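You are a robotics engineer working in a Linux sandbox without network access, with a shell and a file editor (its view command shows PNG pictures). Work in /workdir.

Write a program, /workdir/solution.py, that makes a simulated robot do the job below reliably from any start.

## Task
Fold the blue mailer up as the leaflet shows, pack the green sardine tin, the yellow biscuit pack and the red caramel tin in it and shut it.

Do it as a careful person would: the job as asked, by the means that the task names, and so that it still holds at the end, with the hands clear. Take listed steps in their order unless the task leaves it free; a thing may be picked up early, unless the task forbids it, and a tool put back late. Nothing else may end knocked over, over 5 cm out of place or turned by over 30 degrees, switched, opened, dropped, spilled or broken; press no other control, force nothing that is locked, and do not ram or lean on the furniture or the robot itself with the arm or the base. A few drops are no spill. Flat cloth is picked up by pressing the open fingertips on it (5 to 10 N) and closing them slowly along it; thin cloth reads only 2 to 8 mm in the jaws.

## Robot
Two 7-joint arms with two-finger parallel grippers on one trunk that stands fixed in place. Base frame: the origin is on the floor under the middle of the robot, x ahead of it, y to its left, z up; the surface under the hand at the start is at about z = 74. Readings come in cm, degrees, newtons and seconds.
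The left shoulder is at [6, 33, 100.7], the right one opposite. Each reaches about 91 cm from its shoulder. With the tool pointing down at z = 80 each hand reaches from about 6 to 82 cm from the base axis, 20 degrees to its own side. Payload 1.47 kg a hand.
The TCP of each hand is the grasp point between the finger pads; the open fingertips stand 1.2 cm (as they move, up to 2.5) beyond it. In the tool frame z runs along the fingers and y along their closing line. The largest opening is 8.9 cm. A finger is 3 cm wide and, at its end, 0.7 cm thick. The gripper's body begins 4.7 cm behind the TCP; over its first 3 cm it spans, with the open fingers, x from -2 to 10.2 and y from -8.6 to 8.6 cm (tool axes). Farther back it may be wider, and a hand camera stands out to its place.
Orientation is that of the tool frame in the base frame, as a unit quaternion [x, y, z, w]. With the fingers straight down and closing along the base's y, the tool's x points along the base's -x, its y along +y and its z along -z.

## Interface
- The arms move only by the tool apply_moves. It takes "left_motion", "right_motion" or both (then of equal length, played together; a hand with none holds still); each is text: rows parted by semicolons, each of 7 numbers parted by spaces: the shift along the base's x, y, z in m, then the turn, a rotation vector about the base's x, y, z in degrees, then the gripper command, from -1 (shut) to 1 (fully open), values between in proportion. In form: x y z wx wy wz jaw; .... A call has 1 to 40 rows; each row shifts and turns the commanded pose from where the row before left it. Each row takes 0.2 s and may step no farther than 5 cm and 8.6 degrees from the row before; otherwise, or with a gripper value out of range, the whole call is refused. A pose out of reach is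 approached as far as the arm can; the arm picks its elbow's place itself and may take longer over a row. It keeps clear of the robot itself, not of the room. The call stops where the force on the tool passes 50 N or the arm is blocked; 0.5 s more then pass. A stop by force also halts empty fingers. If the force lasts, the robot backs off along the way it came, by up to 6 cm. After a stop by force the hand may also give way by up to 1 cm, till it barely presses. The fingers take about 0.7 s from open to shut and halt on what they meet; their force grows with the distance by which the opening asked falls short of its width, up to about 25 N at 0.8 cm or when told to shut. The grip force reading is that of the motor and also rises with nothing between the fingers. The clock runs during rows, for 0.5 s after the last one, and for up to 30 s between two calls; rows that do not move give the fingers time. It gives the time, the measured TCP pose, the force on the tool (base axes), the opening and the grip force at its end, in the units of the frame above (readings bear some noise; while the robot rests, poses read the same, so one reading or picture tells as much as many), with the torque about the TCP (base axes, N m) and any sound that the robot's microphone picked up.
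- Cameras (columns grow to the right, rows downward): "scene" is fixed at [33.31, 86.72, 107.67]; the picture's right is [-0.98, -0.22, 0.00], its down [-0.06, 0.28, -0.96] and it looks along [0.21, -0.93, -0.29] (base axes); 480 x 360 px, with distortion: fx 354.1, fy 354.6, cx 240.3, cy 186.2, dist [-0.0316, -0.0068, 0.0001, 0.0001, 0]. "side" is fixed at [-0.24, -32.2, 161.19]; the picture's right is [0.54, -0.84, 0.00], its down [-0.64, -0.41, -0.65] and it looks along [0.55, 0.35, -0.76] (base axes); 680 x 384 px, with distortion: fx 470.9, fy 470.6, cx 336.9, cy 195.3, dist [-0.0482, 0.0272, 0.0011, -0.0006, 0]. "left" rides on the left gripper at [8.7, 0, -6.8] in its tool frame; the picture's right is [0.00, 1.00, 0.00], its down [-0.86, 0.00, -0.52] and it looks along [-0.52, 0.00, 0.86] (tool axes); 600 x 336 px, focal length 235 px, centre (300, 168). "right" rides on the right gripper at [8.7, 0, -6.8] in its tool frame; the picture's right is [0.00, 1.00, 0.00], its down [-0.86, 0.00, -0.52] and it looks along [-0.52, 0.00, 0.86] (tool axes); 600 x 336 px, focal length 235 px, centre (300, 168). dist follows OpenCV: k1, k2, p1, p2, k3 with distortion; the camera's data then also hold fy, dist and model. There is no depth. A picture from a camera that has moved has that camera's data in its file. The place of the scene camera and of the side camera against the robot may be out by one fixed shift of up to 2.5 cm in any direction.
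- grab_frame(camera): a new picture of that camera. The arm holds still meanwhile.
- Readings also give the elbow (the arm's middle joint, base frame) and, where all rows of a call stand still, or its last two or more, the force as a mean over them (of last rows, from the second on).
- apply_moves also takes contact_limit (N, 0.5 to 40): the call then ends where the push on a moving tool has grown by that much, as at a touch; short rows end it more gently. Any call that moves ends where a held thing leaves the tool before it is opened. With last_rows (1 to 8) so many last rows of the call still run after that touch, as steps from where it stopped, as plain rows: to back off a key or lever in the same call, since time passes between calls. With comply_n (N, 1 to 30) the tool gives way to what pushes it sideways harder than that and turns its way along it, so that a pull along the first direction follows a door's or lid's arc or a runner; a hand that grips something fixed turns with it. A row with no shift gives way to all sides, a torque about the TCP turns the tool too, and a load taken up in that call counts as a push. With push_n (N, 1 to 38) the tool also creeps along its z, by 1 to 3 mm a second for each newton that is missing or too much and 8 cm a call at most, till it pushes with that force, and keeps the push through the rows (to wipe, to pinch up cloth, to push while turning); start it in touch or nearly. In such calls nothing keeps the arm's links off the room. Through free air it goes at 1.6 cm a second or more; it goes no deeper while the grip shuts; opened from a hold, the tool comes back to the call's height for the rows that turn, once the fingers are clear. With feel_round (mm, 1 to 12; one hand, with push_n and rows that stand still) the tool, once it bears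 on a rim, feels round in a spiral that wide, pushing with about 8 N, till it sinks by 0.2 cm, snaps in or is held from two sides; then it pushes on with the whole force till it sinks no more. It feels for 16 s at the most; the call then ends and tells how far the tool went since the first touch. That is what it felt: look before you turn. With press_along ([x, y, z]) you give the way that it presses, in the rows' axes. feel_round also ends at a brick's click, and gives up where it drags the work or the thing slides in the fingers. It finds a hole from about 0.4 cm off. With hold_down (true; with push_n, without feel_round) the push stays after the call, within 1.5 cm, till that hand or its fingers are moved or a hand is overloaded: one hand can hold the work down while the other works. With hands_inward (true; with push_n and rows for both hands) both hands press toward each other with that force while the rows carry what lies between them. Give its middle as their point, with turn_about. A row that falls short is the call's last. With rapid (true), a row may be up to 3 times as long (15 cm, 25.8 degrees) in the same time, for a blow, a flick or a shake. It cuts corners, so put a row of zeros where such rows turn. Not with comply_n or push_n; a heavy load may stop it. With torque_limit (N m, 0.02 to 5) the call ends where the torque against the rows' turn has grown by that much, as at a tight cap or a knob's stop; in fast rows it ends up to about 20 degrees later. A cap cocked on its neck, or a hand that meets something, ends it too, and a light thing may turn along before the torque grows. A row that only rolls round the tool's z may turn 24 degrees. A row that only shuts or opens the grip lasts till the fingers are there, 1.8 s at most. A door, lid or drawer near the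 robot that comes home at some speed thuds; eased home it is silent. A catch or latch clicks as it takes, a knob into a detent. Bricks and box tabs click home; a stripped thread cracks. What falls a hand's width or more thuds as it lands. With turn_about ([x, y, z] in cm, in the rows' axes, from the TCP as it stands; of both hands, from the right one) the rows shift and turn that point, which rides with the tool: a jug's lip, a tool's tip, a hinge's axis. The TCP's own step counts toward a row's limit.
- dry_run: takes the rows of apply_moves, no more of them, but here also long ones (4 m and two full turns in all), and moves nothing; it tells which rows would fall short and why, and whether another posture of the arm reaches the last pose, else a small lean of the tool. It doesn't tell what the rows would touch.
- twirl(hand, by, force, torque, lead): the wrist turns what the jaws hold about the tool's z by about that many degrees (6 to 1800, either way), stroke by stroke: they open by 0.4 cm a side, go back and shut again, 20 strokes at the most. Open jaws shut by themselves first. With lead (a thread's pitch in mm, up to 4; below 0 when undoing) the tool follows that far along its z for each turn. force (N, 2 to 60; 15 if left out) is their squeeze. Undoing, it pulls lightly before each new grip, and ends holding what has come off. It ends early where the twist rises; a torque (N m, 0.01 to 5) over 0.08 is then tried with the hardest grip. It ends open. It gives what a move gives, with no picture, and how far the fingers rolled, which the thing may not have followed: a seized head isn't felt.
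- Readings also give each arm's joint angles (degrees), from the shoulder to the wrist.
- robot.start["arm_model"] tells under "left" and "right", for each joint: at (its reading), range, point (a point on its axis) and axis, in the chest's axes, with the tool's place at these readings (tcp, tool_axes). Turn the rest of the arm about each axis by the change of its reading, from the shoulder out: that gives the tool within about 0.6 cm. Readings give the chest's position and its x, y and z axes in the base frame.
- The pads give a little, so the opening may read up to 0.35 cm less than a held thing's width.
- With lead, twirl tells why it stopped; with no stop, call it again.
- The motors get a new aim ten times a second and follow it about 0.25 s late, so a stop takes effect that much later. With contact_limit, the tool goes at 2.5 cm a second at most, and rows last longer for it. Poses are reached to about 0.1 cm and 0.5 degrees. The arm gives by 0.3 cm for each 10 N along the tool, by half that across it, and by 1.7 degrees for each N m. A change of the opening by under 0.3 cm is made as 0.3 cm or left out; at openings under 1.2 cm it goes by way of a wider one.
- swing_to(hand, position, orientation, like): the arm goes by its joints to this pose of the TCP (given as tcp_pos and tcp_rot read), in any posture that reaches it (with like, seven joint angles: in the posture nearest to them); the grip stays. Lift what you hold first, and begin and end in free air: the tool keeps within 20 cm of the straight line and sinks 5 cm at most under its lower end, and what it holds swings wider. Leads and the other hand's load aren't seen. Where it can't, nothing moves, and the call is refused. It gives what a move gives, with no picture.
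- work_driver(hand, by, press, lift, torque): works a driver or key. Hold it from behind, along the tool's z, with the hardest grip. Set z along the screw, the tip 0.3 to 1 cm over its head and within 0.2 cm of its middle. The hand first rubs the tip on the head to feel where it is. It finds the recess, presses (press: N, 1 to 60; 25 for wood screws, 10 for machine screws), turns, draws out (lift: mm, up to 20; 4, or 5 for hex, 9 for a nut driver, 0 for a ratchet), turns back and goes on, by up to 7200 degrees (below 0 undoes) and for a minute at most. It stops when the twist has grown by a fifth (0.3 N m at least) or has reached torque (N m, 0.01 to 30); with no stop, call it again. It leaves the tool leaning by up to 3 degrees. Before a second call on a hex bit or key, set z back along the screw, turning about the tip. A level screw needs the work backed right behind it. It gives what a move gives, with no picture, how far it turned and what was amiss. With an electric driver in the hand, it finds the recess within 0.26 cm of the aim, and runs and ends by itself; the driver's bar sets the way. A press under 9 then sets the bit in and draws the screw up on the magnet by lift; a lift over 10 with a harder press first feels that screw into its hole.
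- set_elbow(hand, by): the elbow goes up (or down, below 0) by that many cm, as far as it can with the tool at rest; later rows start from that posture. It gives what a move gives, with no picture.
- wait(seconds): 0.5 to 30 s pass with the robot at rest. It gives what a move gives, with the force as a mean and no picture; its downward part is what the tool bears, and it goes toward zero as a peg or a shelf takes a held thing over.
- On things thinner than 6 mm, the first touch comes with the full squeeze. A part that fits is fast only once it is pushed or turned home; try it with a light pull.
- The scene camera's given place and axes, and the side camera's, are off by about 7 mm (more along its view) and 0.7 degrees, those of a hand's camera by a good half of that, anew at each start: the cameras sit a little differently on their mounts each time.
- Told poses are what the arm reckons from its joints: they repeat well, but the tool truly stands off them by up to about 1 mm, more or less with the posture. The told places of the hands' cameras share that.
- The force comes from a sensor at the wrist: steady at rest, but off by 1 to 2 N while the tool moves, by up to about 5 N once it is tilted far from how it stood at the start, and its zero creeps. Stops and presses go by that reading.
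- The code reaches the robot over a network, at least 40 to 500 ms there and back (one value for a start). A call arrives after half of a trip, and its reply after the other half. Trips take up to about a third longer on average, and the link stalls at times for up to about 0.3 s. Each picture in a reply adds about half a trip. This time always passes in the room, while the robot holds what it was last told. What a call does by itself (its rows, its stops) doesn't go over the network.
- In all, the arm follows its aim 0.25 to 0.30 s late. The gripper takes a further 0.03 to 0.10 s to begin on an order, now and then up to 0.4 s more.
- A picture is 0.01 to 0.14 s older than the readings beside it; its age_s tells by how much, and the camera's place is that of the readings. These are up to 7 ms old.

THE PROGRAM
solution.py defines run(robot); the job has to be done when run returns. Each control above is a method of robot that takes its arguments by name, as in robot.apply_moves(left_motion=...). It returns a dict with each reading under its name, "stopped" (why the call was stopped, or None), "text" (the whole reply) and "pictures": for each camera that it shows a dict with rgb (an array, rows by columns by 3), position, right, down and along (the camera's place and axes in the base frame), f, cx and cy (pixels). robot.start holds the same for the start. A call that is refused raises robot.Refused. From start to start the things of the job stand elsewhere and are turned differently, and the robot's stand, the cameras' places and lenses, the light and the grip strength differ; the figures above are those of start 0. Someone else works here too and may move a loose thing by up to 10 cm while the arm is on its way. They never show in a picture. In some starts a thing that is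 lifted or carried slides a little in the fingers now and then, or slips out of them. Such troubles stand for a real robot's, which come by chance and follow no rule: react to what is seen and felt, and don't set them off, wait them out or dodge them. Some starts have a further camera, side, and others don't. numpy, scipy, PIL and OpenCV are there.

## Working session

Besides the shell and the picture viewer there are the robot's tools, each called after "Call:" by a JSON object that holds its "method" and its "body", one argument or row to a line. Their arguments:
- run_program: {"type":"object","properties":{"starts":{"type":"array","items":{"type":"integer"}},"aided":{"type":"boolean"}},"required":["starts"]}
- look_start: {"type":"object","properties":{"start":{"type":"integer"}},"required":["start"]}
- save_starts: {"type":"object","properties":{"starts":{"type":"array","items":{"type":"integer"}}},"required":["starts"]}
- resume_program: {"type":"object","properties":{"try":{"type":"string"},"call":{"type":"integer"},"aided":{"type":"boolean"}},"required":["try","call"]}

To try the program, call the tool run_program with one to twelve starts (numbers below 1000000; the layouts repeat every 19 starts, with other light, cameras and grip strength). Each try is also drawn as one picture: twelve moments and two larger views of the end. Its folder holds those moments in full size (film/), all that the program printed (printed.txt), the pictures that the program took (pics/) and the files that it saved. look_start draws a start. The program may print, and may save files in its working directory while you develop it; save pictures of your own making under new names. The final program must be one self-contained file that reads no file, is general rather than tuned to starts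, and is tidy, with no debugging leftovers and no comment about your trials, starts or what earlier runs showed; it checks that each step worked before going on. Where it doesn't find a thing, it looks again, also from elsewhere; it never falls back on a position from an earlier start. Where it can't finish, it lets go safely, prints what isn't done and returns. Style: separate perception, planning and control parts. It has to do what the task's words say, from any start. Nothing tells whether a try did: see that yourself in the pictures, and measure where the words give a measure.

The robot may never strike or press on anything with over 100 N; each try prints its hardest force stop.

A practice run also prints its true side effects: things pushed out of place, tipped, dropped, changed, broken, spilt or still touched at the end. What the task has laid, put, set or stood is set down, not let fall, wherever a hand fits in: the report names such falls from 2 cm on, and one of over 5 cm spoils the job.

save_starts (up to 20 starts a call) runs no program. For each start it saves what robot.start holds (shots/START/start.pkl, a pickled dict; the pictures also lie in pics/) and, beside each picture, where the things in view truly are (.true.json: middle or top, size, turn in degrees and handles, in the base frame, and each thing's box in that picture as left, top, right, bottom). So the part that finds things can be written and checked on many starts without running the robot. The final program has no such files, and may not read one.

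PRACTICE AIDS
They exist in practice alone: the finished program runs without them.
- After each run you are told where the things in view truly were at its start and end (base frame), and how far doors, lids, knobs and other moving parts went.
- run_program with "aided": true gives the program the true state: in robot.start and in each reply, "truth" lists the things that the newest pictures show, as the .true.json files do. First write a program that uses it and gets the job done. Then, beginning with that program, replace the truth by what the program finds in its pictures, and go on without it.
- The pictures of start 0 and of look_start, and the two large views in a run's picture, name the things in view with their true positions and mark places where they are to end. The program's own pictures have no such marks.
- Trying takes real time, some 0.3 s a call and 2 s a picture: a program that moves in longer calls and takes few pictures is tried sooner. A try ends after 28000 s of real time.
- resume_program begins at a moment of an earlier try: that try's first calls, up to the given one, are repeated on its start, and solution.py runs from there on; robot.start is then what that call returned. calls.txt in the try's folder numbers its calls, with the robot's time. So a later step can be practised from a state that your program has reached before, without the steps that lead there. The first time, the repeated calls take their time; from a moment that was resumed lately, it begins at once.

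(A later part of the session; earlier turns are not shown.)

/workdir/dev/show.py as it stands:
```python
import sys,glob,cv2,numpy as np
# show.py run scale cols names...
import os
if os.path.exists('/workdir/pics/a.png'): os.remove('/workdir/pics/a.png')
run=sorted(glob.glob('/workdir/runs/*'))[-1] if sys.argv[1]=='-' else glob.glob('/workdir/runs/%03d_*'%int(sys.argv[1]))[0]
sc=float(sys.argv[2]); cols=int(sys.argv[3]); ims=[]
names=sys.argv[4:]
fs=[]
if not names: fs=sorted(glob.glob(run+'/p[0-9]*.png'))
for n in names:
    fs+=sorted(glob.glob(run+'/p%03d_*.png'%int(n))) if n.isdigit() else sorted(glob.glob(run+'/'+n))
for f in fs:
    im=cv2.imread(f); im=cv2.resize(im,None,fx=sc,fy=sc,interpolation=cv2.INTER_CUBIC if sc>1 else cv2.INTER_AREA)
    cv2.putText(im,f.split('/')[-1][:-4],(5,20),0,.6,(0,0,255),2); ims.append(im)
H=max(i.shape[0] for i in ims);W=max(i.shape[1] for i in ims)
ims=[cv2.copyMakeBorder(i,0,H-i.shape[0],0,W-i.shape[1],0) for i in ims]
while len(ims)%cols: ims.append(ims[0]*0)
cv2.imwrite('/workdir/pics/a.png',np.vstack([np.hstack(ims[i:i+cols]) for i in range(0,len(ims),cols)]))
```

```bash
cd /workdir; ls runs | tail -12; for r in 050 051 052 053; do echo "--- $r"; cat runs/${r}_*/log.txt | sed 's/  */ /g' | cut -c1-170 | tail -42; done | tail -75; ls dev; ls *.py *.txt 2>/dev/null
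```

```text
052_start7
053_start7
054_start7
055_start7
056_start7
057_start0
057_start1
057_start2
057_start3
057_start4
057_start6
058_start4
--- 050
#256 = F=89 B=89 rfe=90 rbe=90 lo=90 lt=79 li=100 ro=90 rt=79 ri=101 L=-1 lw=10 box=(45.4,27.7,74.2) y-105 t0 (45.44,27.74,74.00)
 margin left -69.8 [ -44. 79. 30. 26. 48. 135. -107.]
#258 swing l [-44, 80, 32, 25, 46, 134, -106] 
#259 in t=523 l:(-5.2,6.8,24.8) e(.01,-.03,.00) f(.3,-.2,-.4) r:f(2,0,10) | F=89 B=89 rfe=90 lbe=90 rbe=90 lt=79 li=100 ro=90 rt=79 ri=101 lw=-12 box=(45.5,27.7,74.2) y-1
#260 tuck t=527 l:(-5.4,3.0,21.5) e(-.26,-.04,2.40) f(.3,12.9,27.3) r:f(8,-8,9) | F=89 B=90 rfe=90 lbe=90 rbe=90 lt=79 li=100 ro=90 rt=79 ri=102 L=-4 T=78 lw=-12 box=(44.
HALT
--- 051
#256 = F=89 B=89 rfe=90 rbe=90 lt=79 li=100 ro=90 rt=79 ri=101 L=-1 lw=10 box=(45.4,27.7,74.2) y-105 t0 (45.43,27.74,74.00)
#258 swing l [-42, 62, -4, 52, 44, 131, 127] 
#259 in t=518 l:(-23.0,4.3,15.5) e(-8.28,-6.76,.50) f(.8,-.2,-.3) r:f(1,-1,9) | F=89 B=89 rfe=90 lbe=90 rbe=90 lo=90 lt=79 ro=90 rt=79 ri=101 L=-1 lw=10 box=(45.4,27.8,74
HALT
--- 052
#256 = F=89 B=89 rfe=90 rbe=90 lt=79 li=100 ro=90 rt=79 ri=101 L=-1 lw=10 box=(45.4,27.7,74.2) y-105 t0 (45.43,27.74,74.00)
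#258 in t=516 l:(-14.8,11.1,13.5) e(.07,.04,.09) f(.5,.0,-.1) r:f(1,0,9) | F=89 B=89 rfe=90 lbe=90 rbe=90 lo=90 lt=79 ro=90 rt=79 ri=101 L=-1 lw=10 
#259 wing t=518 l:(-15.0,7.0,13.5) e(.01,.03,.07) f(.6,.5,-.3) r:f(1,0,9) | F=89 B=89 rfe=90 lbe=90 rbe=90 lo=90 lt=79 ro=90 rt=79 ri=101 L=1 lw=16 box=(45.4,27.8,74.2) y
#260 wing t=520 l:(-14.1,4.5,13.5) e(-.03,.07,.07) f(-1.5,.6,.7) r:f(2,0,10) | F=89 B=91 rfe=90 lbe=90 rbe=90 lo=90 lt=79 li=100 ro=90 rt=79 ri=101 lw=39 box=(45.3,27.8,7
#261 wing t=522 l:(-11.8,2.6,13.4) e(-.02,.07,.03) f(-1.5,.6,.3) r:f(2,1,10) | F=89 B=91 rfe=90 lbe=90 rbe=90 lo=90 lt=79 li=100 ro=90 rt=79 ri=101 lw=78 
#262 wing t=523 l:(-9.4,1.9,13.5) e(-.02,.04,.14) f(-1.7,.4,.0) r:f(4,0,11) | B=91 rfe=90 lbe=90 rbe=90 lo=90 lt=79 li=100 ro=90 rt=79 ri=101 L=3 lw=108 box=(45.3,27.8,74
#263 wing t=524 l:(-7.2,2.3,13.4) e(.00,-.02,.01) f(-1.5,-1.0,.0) r:f(3,-1,10) | B=91 rfe=90 lbe=90 rbe=90 lo=90 lt=79 li=100 ro=90 rt=79 ri=101 lw=135 box=(45.4,27.7,74.
#264 wing t=526 l:(-5.3,4.1,13.5) e(-.03,.03,.05) f(-.6,-1.1,-.6) r:f(2,-1,9) | rfe=90 lbe=90 rbe=90 lo=90 lt=79 li=100 ro=90 rt=79 ri=101 L=-3 lw=160 box=(45.5,27.7,74.3
#265 wing t=527 l:(-4.8,4.9,13.5) e(.04,.01,.06) f(-.4,-1.0,-.3) r:f(3,1,11) | B=89 rfe=90 lbe=90 rbe=90 lt=79 li=100 ro=90 rt=79 ri=101 L=-3 lw=168 
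#266 out t=531 l:(-19.9,5.9,19.4) e(.03,.08,.02) f(.3,-.0,-.8) r:f(1,0,9) | F=89 B=89 rfe=90 lbe=90 rbe=90 lt=79 ro=90 rt=79 ri=101 L=-2 lw=89 box=(45.5,27.7,74.2) y-105 
#268 = F=89 B=89 rfe=90 lbe=90 rbe=90 lt=79 ro=90 rt=79 ri=101 L=-2 lw=89 box=(45.4,27.7,74.2) y-105 t0 (45.43,27.72,74.00)
--- 053
#286 grip t=562 r:(29.0,25.8,1.7) e(-.02,.01,-.07) f(.3,.2,-.3) l:f(2,-2,15) | F=89 B=89 lo=90 lt=79 li=100 rt=78 ri=101 lw=89 
#287 lift t=564 r:(29.0,25.8,3.1) e(-.03,-.04,-.01) f(.3,.4,-.3) l:f(2,-2,15) | F=89 B=89 lo=90 lt=79 li=100 rt=78 ri=101 lw=89 
 w 5.48 F 18.6
#292 lower t=575 r:(2.3,-1.6,2.1) e(-.01,-.07,-.00) f(.2,.3,-.4) l:f(-0,-2,14) | F=89 B=91 lfe=90 rfe=90 lo=90 lt=79 li=100 ro=90 rt=78 ri=101 lw=89 box=(44.1,18.1,74.1) 
#293 touch t=577 r:(2.3,-1.6,.6) e(.00,-.08,.06) f(.0,.5,.2) l:f(-0,-2,14) | F=89 B=91 lfe=90 rfe=90 lo=90 lt=79 li=100 ro=90 rt=78 ri=101 lw=89 
#295 up t=581 r:(2.2,-1.5,3.9) e(-.05,.07,-.02) f(.2,.2,.1) l:f(-0,-2,14) | F=89 B=91 lfe=90 rfe=90 lo=90 lt=79 li=100 ro=90 rt=78 ri=101 lw=89 
 car (2.2,-1.4,1.3) 90 bis (34.0,18.0,2.0) 32 sar (39.1,9.9,2.0) 32
#297 touch t=585 r:(.9,-1.5,2.1) e(-.10,-.07,.64) f(.1,.5,.8) l:f(-0,-2,14) | F=89 B=91 lfe=90 rfe=90 lo=90 lt=79 li=100 ro=90 rt=78 ri=101 lw=89 
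#298 slide t=588 r:(4.9,-2.5,2.2) e(-.23,.15,.02) f(-1.8,1.2,5.5) l:f(-0,-2,14) | F=89 lfe=90 rfe=90 rbe=90 lo=90 lt=79 li=100 ro=90 rt=78 ri=101 lw=89 
#299 up t=590 r:(5.3,-2.6,3.7) e(.21,-.04,-.28) f(.1,.5,.2) l:f(-0,-3,16) | F=89 lfe=90 rfe=90 rbe=90 lo=90 lt=79 li=100 ro=90 rt=78 ri=101 lw=89 
 car (6.4,-2.5,1.3) 90 bis (34.0,18.0,2.0) 32 sar (39.1,9.9,2.0) 32
#303 grip t=599 r:(33.9,18.1,1.8) e(-.04,.12,.05) f(.0,.4,-.4) l:f(-0,-2,14) | F=90 B=91 lo=90 lt=79 li=100 rt=78 ri=101 lw=89 
#304 lift t=601 r:(34.0,18.0,3.2) e(-.01,.07,.17) f(.2,.4,-.4) l:f(-0,-2,14) | F=90 B=91 lo=90 lt=79 li=100 rt=78 ri=101 lw=89 
 w 4.89 F 9.7
#309 lower t=612 r:(-2.0,.4,2.2) e(.02,.11,.10) f(.6,.6,-.1) l:f(-0,-2,15) | F=90 B=90 lfe=90 lo=90 lt=79 li=100 ro=90 rt=78 ri=101 L=-2 lw=89 
#310 touch t=614 r:(-2.1,.4,1.4) e(-.06,.08,.85) f(.1,.5,.2) l:f(-1,-2,14) | F=90 B=90 lfe=90 rbe=90 lo=90 lt=79 li=100 ro=90 ri=101 L=-2 lw=89 
#312 up t=617 r:(-2.0,.4,4.7) e(.04,.05,.02) f(.1,.2,-.3) l:f(-0,-2,15) | F=90 B=90 lfe=90 lo=90 lt=79 li=100 ro=90 rt=78 ri=101 L=-1 lw=88 
 car (6.4,-2.5,1.3) 90 bis (-2.1,.3,1.3) 90 sar (39.1,9.9,2.0) 32
#314 touch t=622 r:(-.4,.4,2.1) e(.06,.05,.63) f(.2,.3,.5) l:f(-0,-2,14) | F=90 B=90 lfe=90 lo=90 lt=79 li=100 ro=90 rt=78 ri=101 L=-2 lw=88 
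#315 slide t=625 r:(-4.9,.6,2.1) e(.22,.04,-.06) f(8.3,-1.5,7.4) l:f(-2,-1,13) | F=90 B=90 lfe=90 rbe=90 lo=90 lt=79 li=100 rt=78 ri=101 L=-2 lw=86 box=(44.2,18.1,74.1) y
#316 up t=626 r:(-4.9,.5,3.5) e(.49,-.14,-.38) f(3.8,.2,-2.3) l:f(-3,-2,15) | F=90 B=90 lfe=90 lo=90 lt=79 li=100 ro=90 rt=78 ri=101 L=-2 lw=86 
 car (6.3,-2.5,1.3) 90 bis (-5.3,.6,1.3) 85 sar (39.1,9.9,2.0) 32
 route margin right -310.2 [ 480. -359. 255. 135. 361. -315. -98.]
#317 travel^ t=629 r:(18.5,-3.8,10.4) e(-20.59,-13.71,.19) f(.2,.6,.1) | lfe=90 rfe=90 rbe=90 lo=90 lt=79 li=101 ro=90 rt=78 ri=101 lw=88 rw=14 box=(44.2,17.6,74.1) y-100
#320 grip t=634 r:(39.1,9.9,1.7) e(.05,.02,-.04) f(.5,.4,-1.1) | F=90 B=90 lbe=90 lo=90 lt=79 li=101 ri=101 L=-1 lw=88 
#321 lift t=636 r:(39.0,9.9,3.1) e(-.04,-.03,.06) f(.5,.2,-1.1) | F=90 B=90 lbe=90 lo=90 lt=79 li=101 ri=101 L=-1 lw=88 
 w 5.59 F 16.3
#326 lower t=648 r:(-.1,.5,2.5) e(-.05,-.04,.45) f(.1,.4,-1.2) | F=90 B=90 lfe=90 lo=90 lt=79 li=101 ro=90 rt=78 ri=101 L=-2 lw=88 ['the right forearm leant on something,
#327 touch t=649 r:(-.1,.5,2.5) e(-.10,-.01,1.90) f(.4,.5,.5) | F=90 B=90 lfe=90 lo=90 lt=79 li=101 ro=90 rt=78 ri=101 L=-2 lw=88 
#329 up t=652 r:(.0,.6,5.7) e(.12,.06,-.07) f(.8,.6,-.1) | F=90 B=90 lfe=90 lo=90 lt=79 li=101 ro=90 rt=78 ri=101 L=-1 lw=88 
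 car (6.8,-2.6,1.3) 90 bis (-4.8,.7,1.3) 85 sar (.5,.6,2.3) 85
#331 touch t=657 r:(-3.1,.7,2.1) e(.06,.00,.61) f(.5,.5,1.5) | F=90 B=90 lfe=90 lo=90 lt=79 li=101 ro=90 rt=78 ri=101 L=-3 lw=88 
#332 slide t=659 r:(-4.0,.5,2.1) e(.02,.03,-.03) f(3.3,-.1,5.8) | F=90 B=90 lfe=90 lo=90 lt=79 li=101 ro=90 rt=78 ri=101 L=-2 lw=88 box=(44.2,17.7,74.1) y-100 t0 
#333 up t=660 r:(-4.1,.5,3.8) e(.15,-.06,-.13) f(.5,.1,-.1) | F=90 B=90 lfe=90 lo=90 lt=79 li=101 ro=90 rt=78 ri=101 L=-1 lw=88 
 car (6.7,-2.6,1.3) 90 bis (-5.4,.7,1.3) 84 sar (.6,.6,1.3) 85
#335 touch t=664 r:(5.5,-2.6,2.2) e(.04,-.00,.66) f(.0,.3,.8) | F=90 lfe=90 rfe=90 rbe=90 lo=90 lt=79 li=101 ro=90 rt=78 ri=101 lw=88 
#336 slide t=666 r:(4.6,-2.6,2.1) e(.02,.02,-.02) f(2.9,-.1,5.2) | F=90 lfe=90 rfe=90 rbe=90 lo=90 lt=79 li=101 ro=90 rt=78 ri=101 lw=88 
#337 up t=667 r:(4.6,-2.6,3.9) e(.22,.00,-.12) f(.2,.2,-.1) | F=90 lfe=90 rfe=90 rbe=90 lo=90 lt=79 li=101 ro=90 rt=78 ri=101 lw=88 
 car (5.7,-2.5,1.3) 90 bis (-5.4,.7,1.3) 84 sar (.5,.6,1.3) 84
#338 up t=669 r:(-.0,.0,10.9) e(-.02,-.00,-.05) f(-.1,.3,.4) | F=90 B=90 lfe=90 lo=90 lt=79 li=101 rt=78 ri=101 L=-1 lw=88 
 car (5.7,-2.5,1.3) 90 bis (-5.4,.7,1.3) 84 sar (.5,.6,1.3) 84
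#341 = F=90 B=90 lfe=90 lo=90 lt=79 li=101 rt=78 ri=101 L=-1 lw=88 (44.17,17.71,74.00)
data.py
env.py
extra.py
harness.py
ik1.py
kin.py
lib0.py
lib1.py
lib2.py
rect.py
show.py
steps.py
topdown.py
truth.py
geo_truth.py
ls_truth.py
solution.py
```

```bash
cd /workdir; ls pics | head -30; ls runs/053*/ | head -40; grep -n "def run" -A45 runs/053*/solution.py 2>/dev/null | tail -50
```

```text
a.png
all_scene.png
all_side.png
b.png
blank1.png
blank2.png
leaf1.png
leaf2.png
calls.txt
film
film.png
log.txt
p270_side.pkl
p270_side.png
p271_scene.pkl
p271_scene.png
p274_side.pkl
p274_side.png
p275_scene.pkl
p275_scene.png
p281_side.pkl
p281_side.png
p282_scene.pkl
p282_scene.png
p284_right.pkl
p284_right.png
p288_right.pkl
p288_right.png
p291_right.pkl
p291_right.png
p301_right.pkl
p301_right.png
p305_right.pkl
p305_right.png
p308_right.pkl
p308_right.png
p318_right.pkl
p318_right.png
p322_right.pkl
p322_right.png
p325_right.pkl
p325_right.png
p339_right.pkl
p339_right.png
p340_side.pkl
p340_side.png
p341_scene.pkl
p341_scene.png
69:def run(robot):
70-    try: main(robot)
71-    except Halt: log('HALT')
72-
73-class Rig:
74-    def __init__(s, robot, n=0):
75-        s.robot = robot; s.last = robot.start; s.n = n; s.T = {}; s.lenient = False; s.stale = set(HANDS)
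76-        s.cmd = {h: s.pose(h) for h in HANDS}
77-        s.w = {h: s.last[h + '_grip_width'] for h in HANDS}
78-        s.note(robot.start)
79-        st = robot.start if 'arm_model' in robot.start else pickle.load(open('/workdir/shots/0/start.pkl', 'rb'))
80-        s.arm = {h: ArmModel(st, h) for h in HANDS}
81-        s.frame()
82-    def note(s, r):
83-        s.seen = {t['name']: t for t in r.get('truth', [])}
84-        s.T.update(s.seen)
85-    def frame(s):
86-        P, Q = [], []
87-        for n, q in (('back wall', (0, 6.65)), ('front wall', (0, -6.65)), ('right outer wall', (10.82, 0)), ('left outer wall', (-10.82, 0))):
88-            if 'blue mailer ' + n in s.seen: P.append(s.seen['blue mailer ' + n]['pivot'][:2]); Q.append(q)
89-        m = s.seen.get('blue mailer')
90-        if m: P.append(m['centre'][:2]); Q.append((0, 0))
91-        if not P: log('  no frame'); s.O = getattr(s, 'O', V(*s.T['blue mailer']['centre'][:2], 74.) if 'blue mailer' in s.T else V(40, 10, 74)); s.B = getattr(s, 'B', rz(-90)); return
92-        p = np.array(P) @ [1, 1j]; q = np.array(Q) @ [1, 1j]
93-        e = ((p - p.mean()) * np.conj(q - q.mean())).sum()
94-        for n, sg in (('back wall', 1), ('front wall', -1), ('right outer wall', 1j), ('left outer wall', -1j)):
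95-            if 'blue mailer ' + n in s.seen: e += 30 * sg * (np.array(s.seen['blue mailer ' + n]['axis'][:2]) @ [1, 1j])
96-        if m: e += 30 * np.exp(1j * np.radians(m['yaw']))
97-        e /= abs(e); o = p.mean() - e * q.mean()
98-        s.O = V(o.real, o.imag, 74.0); s.B = rz(np.degrees(np.angle(e)))
99-    def pose(s, h):
100-        return np.array(s.last[h + '_tcp_pos'], float), Rot.from_quat(s.last[h + '_tcp_rot']).as_matrix()
101-    def state(s):
102-        a = ' '.join('%s=%.0f' % (v, s.seen['blue mailer ' + k]['now']) for k, v in SHORT.items() if 'blue mailer ' + k in s.seen and abs(s.seen['blue mailer ' + k]['now']) > .5)
103-        m = s.seen.get('blue mailer')
104-        b = ' box=%s y%.0f t%.0f' % (fm(m['centre']), m['yaw'], m['tilt']) if m else ''
105-        old, s.oldb = getattr(s, 'oldb', ''), b
106-        return a + (b if b != old else '')
107-    def report(s, tag, hands):
108-        t = ''
109-        for h in hands:
110-            p, R = s.pose(h)
111-            t += ' %s:%s e%s f%s' % (h[0], fm(s.tip(h), 1), fm(s.B.T @ (p - s.cmd[h][0]), 2), fm(s.B.T @ s.last[h + '_force'], 1))
112-        for h in HANDS:
113-            if h not in hands and np.linalg.norm(s.last[h + '_force']) > 2: t += ' %s:f%s' % (h[0], fm(s.B.T @ s.last[h + '_force'], 0))
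114-        extra = [l for l in s.last['text'].split('\n') if not any(l.startswith(k) for k in ('clock', 'left_', 'right_', 'chest', 'left joints', 'right joints', 'truth', 'stops so far'))]
```

View /workdir/pics/leaf1.png

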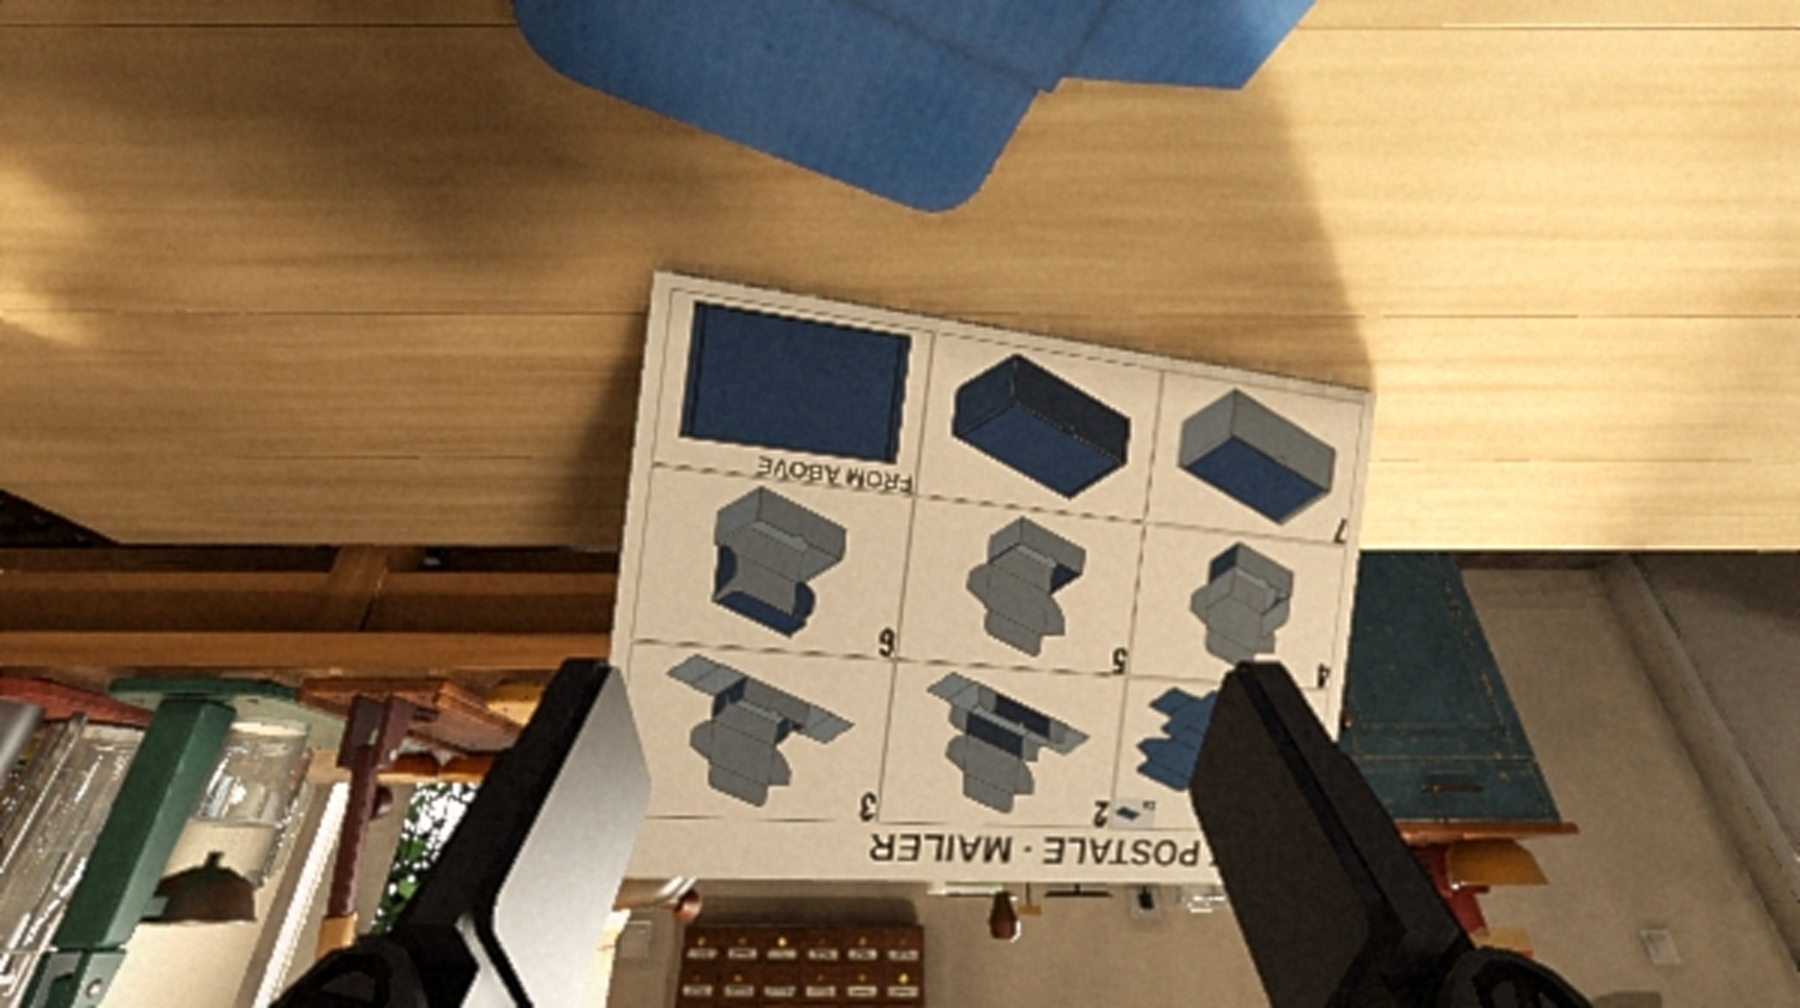

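```bash
cd /workdir; for r in 054 055 056; do echo "--- $r"; cat runs/${r}_*/log.txt | sed 's/  */ /g; s/[lr][fb]e=90 //g; s/[lr][oti]=[0-9]* //g' | cut -c1-150 | tail -32; done; python3 dev/show.py 053 1 2 284 291 325 339
```

```text
--- 054
#343 = lw=88 rw=16 box=(45.5,17.0,74.1) y-93 t0 (45.47,17.00,74.00)
[-35.9, 72.3, 93.9, 120.4, -72.9, 84.5, -139.3] [2.2, 7.3, -5.6, 138.1, 27.8, 42.2, 54.5]
#346 = L=-1 lw=88 rw=16 (45.47,17.00,74.00)
#348 touch t=683 l:(-11.5,.1,7.6) e(-.02,.08,.87) f(-.2,-.4,1.4) | B=89 lw=88 rw=16 
#349 bear t=685 l:(-11.5,.1,7.5) e(.02,.07,-.13) f(1.4,-4.6,16.2) | B=89 lw=87 rw=16 
#351 = B=89 lw=87 rw=16 (45.46,17.01,74.00)
#353 swing r [2, 15, 3, 128, 95, 85, 6] 
#354 in t=695 r:(5.9,5.8,24.5) e(-.07,-.08,.04) f(-1.4,-.5,.4) l:f(1,-3,14) | F=90 B=89 L=2 T=8 lw=88 rw=16 
#355 tuck t=698 r:(6.0,3.3,22.8) e(-.04,-.03,.18) f(-.4,-1.9,4.2) l:f(1,-3,14) | F=90 B=89 L=2 T=55 lw=88 rw=16 
#356 tuck t=700 r:(6.0,3.2,18.9) e(-.03,-.04,.01) f(-1.6,-1.9,.5) l:f(1,-3,14) | F=90 B=89 L=1 T=113 lw=88 rw=-18 
#358 out t=704 r:(20.1,3.4,22.8) e(.05,-.01,.05) f(-.4,.2,.4) l:f(1,-3,15) | F=90 B=89 L=1 T=59 lw=88 rw=-3 box=(45.6,17.0,74.1) y-93 t0 
#360 = F=90 B=89 L=1 T=59 lw=88 rw=-3 (45.57,17.00,74.00)
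#361 swing r [17, -2, 17, 113, 1, 69, -144] 
#363 in t=714 r:(14.9,11.2,13.4) e(-.00,.06,.04) f(.2,.8,.1) l:f(1,-3,16) | F=90 B=89 L=1 lw=88 rw=-3 
#364 wing t=719 r:(4.8,5.2,13.5) e(.07,.04,.09) f(1.6,-1.1,1.4) l:f(-1,3,15) | L=-3 T=60 lw=95 rw=163 box=(46.1,17.3,74.1) y-93 t0 
#365 out t=724 r:(20.0,5.9,19.5) e(.06,.09,.07) f(-.2,.3,-.1) l:f(-1,3,15) | F=90 B=89 L=-2 T=59 lw=93 rw=87 
#367 = F=90 B=89 L=-2 T=59 lw=93 rw=87 (46.13,17.30,74.00)
#369 swing r [39, 12, 1, 89, 0, 79, 132] 
#370 over t=736 r:(1.6,7.3,24.8) e(.12,-.81,.64) f(.2,.1,.4) l:f(-1,3,15) | F=90 B=89 L=-1 T=59 lw=92 rw=87 ['right hand out of reach, approached as f
HALT
--- 055
#369 = F=90 B=89 L=-2 T=59 lw=93 box=(46.7,17.0,74.1) y-89 t0 (46.68,17.00,74.00)
#370 off t=728 l:(-16.6,-.4,14.3) e(.07,-.78,-1.05) f(.6,-.0,-.1) | F=90 B=89 L=-1 T=59 lw=89 
#372 = F=90 B=89 L=-1 lw=89 (46.70,17.00,74.00)
#373 swing r [20, 2, 8, 125, 22, 47, 103] 
#375 touch t=740 r:(11.5,.1,7.4) e(-.02,.09,.73) f(.0,.4,.9) | F=90 B=89 lw=89 box=(46.7,17.2,74.1) y-89 t0 
#376 bear t=742 r:(11.3,.2,7.4) e(-.24,.13,-.17) f(4.4,-6.2,19.9) | F=90 B=89 lw=89 box=(46.8,17.2,74.1) y-89 t0 
#378 = F=90 B=89 lw=89 (46.84,17.24,74.00)
#380 over t=748 l:(-1.4,8.0,24.1) e(.08,-.03,.00) f(.9,.1,-.6) r:f(4,-6,20) | F=90 B=89 lw=89 
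#381 shut t=749 l:(-1.5,5.5,22.0) e(.03,-.06,.08) f(.2,.7,.5) r:f(3,-5,19) | F=90 B=89 lw=89 
 F=90 B=89 L=2 T=74 lw=89 rw=82 6.1
#383 shut t=752 l:(-1.5,3.2,19.6) e(-.00,-.03,.19) f(-.1,.9,2.7) r:f(3,-5,19) | F=90 B=90 L=7 T=97 lw=89 rw=83 
 F=90 B=90 L=7 T=97 lw=89 rw=83 5.7
#385 shut t=754 l:(-1.5,.4,17.0) e(-.00,.39,.99) f(-.5,5.0,12.1) r:f(5,-11,20) | F=90 B=91 L=22 T=106 lw=89 rw=87 
 F=90 B=91 L=23 T=106 lw=89 rw=87 4.4
#387 shut t=758 l:(-1.4,-.5,15.1) e(.12,1.25,2.32) f(-3.2,13.4,26.6) r:f(6,-15,19) | F=90 L=29 T=113 lw=89 rw=88 box=(46.9,17.3,74.1) y-88 t0 
 F=90 L=29 T=113 lw=89 rw=88 4.5
#389 shut t=760 l:(-1.2,-.6,13.9) e(.29,1.71,3.11) f(-3.8,17.6,36.3) r:f(7,-16,18) | F=90 L=30 T=118 lw=89 rw=88 
 F=90 L=31 T=118 lw=89 rw=88 5.1
#391 shut t=763 l:(-1.1,-.9,13.3) e(.36,1.88,3.39) f(-5.1,19.1,39.5) r:f(7,-17,19) | F=90 L=31 T=107 lw=89 rw=88 
 F=90 L=31 T=107 lw=89 rw=88 6.1
#393 free t=766 l:(-1.2,-1.6,14.1) e(.29,2.73,3.83) f(-.9,5.8,3.0) r:f(2,-6,21) | F=90 L=28 T=68 lw=89 rw=88 box=(46.5,17.3,74.1) y-85 t0 ['stopped in
#394 home t=769 l:(-1.1,-2.3,13.4) e(.39,2.25,3.85) f(-1.1,.4,2.6) r:f(1,0,4) | F=90 L=27 T=75 lw=89 rw=87 box=(45.9,17.4,74.1) y-85 t0 ['stopped in r
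#395 home t=772 l:(-1.0,-2.2,13.0) e(.43,2.42,4.16) f(-.2,.3,3.4) r:f(-0,1,4) | F=90 L=28 T=79 lw=89 rw=87 box=(45.7,17.4,74.2) y-84 t0 ['stopped in r
#396 home t=775 l:(-1.0,-2.4,12.9) e(.45,2.34,4.70) f(-.7,.0,3.6) | F=90 L=29 T=79 lw=89 rw=87 box=(45.6,17.4,74.1) y-85 t0 ['stopped in row 10 (left 
#397 home t=778 l:(-1.0,-2.4,12.9) e(.48,2.37,5.04) f(-.6,-.8,3.6) r:f(0,1,2) | F=90 L=29 T=79 lw=89 rw=87 box=(45.6,17.4,74.1) y-84 t0 ['stopped in r
#398 home t=781 l:(-1.0,-2.3,12.8) e(.47,2.45,5.17) f(.2,-.6,3.3) r:f(-0,1,2) | F=90 L=31 T=79 lw=89 rw=87 box=(45.7,17.4,74.1) y-85 t0 ['stopped in r
#400 = F=90 B=90 L=30 T=79 lw=89 rw=87 box=(45.8,17.4,74.1) y-85 t0 (45.78,17.39,74.00)
#401 off t=784 l:(-.9,-1.4,17.5) e(.04,-.15,-.26) f(.4,.1,-.6) r:f(-0,1,3) | F=90 B=91 L=17 T=68 lw=89 rw=82 box=(45.3,17.6,74.1) y-83 t0 
#403 = B=91 L=17 T=68 lw=89 rw=82 (45.30,17.58,74.00)
--- 056
#379 wing t=742 r:(5.1,5.0,13.4) e(.04,.04,.02) f(1.5,-1.1,.9) l:f(-0,-1,9) | F=91 L=-4 T=60 rw=163 box=(46.9,17.1,74.1) y-89 t0 
#380 out t=746 r:(20.0,5.9,19.4) e(-.01,.10,-.05) f(-.1,.1,.2) l:f(-2,-1,9) | F=91 B=89 L=-1 lw=89 rw=88 box=(46.9,17.1,74.2) y-89 t0 
#383 wing t=752 r:(4.7,5.8,13.5) e(-.05,.06,.07) f(1.5,-1.2,1.7) l:f(1,-1,10) | F=90 B=87 L=-6 T=63 rw=167 box=(47.0,17.1,74.1) y-89 t0 
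#384 out t=756 r:(19.9,5.9,19.3) e(-.02,.07,-.06) f(-.2,.4,.3) l:f(-1,-1,9) | F=90 B=89 L=-1 lw=89 rw=93 box=(46.9,17.1,74.1) y-89 t0 
#387 wing t=762 r:(4.7,5.9,13.4) e(-.01,.14,-.02) f(1.7,-.8,1.2) l:f(-2,-2,11) | F=90 B=87 L=-6 T=64 rw=168 box=(47.0,17.2,74.1) y-89 t0 
#389 out t=787 r:(20.0,5.9,19.4) e(.01,.11,-.03) f(-.4,.3,-.1) l:f(-1,-1,9) | F=90 B=89 L=-1 lw=89 rw=100 box=(46.9,17.1,74.1) y-89 t0 
F=90 B=89 L=-1 lw=89 rw=100 box=(46.9,17.1,74.2) y-89 t0
#394 up t=822 l:(-5.9,-6.7,11.6) e(-.00,-.02,.04) f(.5,.3,-1.0) | F=90 B=89 L=-1 T=59 lw=89 rw=100 box=(46.9,17.1,74.1) y-89 t0 
#396 swing r [18, -27, 1, 137, 0, 70, 18] 
#398 = F=90 B=89 L=-1 T=59 lw=89 rw=100 (46.93,17.12,74.00)
#400 over t=835 l:(-.0,8.1,24.1) e(-.04,.03,-.04) f(-.1,.3,-.3) | B=89 L=-1 T=54 lw=89 rw=100 
#401 shut t=837 l:(-.1,5.6,21.9) e(-.06,.01,.04) f(.6,.3,.5) | B=90 L=3 T=69 lw=89 rw=100 
 B=90 L=3 T=69 lw=89 rw=100 6.1
#403 shut t=840 l:(-.1,3.2,19.5) e(-.12,.00,.15) f(-1.0,.3,2.4) | F=90 B=91 L=10 T=94 lw=89 rw=100 
 F=90 B=91 L=10 T=94 lw=89 rw=100 5.7
#405 shut t=844 l:(-.0,-.1,16.1) e(-.01,-.01,.13) f(-.4,-.8,3.6) | F=90 B=91 L=27 T=111 lw=89 rw=100 
 F=90 B=91 L=27 T=111 lw=89 rw=100 4.4
#407 shut t=847 l:(.0,-1.9,12.9) e(-.00,.01,.25) f(-.9,-1.8,5.0) | F=90 B=91 L=46 T=114 lw=89 rw=100 box=(46.9,17.1,74.1) y-90 t0 
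 F=90 B=91 L=46 T=114 lw=89 rw=100 4.5
#409 shut t=849 l:(.0,-2.5,10.8) e(.02,-.05,.17) f(-1.0,-1.2,3.4) | F=90 B=91 L=59 T=108 lw=89 rw=100 box=(47.3,17.1,74.1) y-90 t0 
 F=90 B=91 L=59 T=108 lw=89 rw=100 5.1
#411 shut t=852 l:(.0,-2.8,9.7) e(-.01,.10,.12) f(-.6,.4,3.5) | F=89 B=91 L=66 T=104 lw=89 rw=100 box=(47.4,17.1,74.1) y-90 t0 
 F=89 B=91 L=66 T=104 lw=89 rw=100 6.1
#413 free t=854 l:(-.0,-4.4,10.4) e(-.05,.10,.13) f(-.3,.9,2.9) | F=89 B=91 L=66 T=104 lw=89 rw=100 box=(47.0,17.1,74.1) y-89 t0 
#414 home t=855 l:(-.0,-4.7,9.7) e(-.03,.08,.19) f(.4,.6,2.7) | F=89 B=91 L=72 T=102 lw=89 rw=100 
#415 home t=856 l:(-.0,-4.9,8.9) e(-.02,.03,.10) f(1.2,.2,2.3) | F=89 B=91 L=79 T=98 lw=89 rw=100 
#416 home t=858 l:(-.0,-5.0,8.2) e(-.03,-.02,-.03) f(.2,.1,1.4) | F=89 B=91 L=86 T=94 lw=89 rw=100 
#417 home t=859 l:(-.0,-5.0,7.9) e(-.03,.01,.05) f(.3,.2,2.2) | F=89 B=91 L=88 T=92 lw=89 rw=100 
#418 home t=860 l:(-.0,-5.0,7.6) e(-.04,-.01,.06) f(.4,-.3,1.9) | F=89 B=91 L=90 T=90 lw=89 rw=100 
#420 = F=89 B=91 L=90 T=90 lw=89 rw=100 (47.03,17.10,74.00)
#421 off t=864 l:(-.0,-5.1,12.5) e(.02,-.01,-.08) f(.6,-.1,-.7) | F=89 B=91 L=90 T=90 lw=89 rw=100 
#423 = F=89 B=91 L=90 T=90 lw=89 rw=100 (47.03,17.10,74.00)
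```

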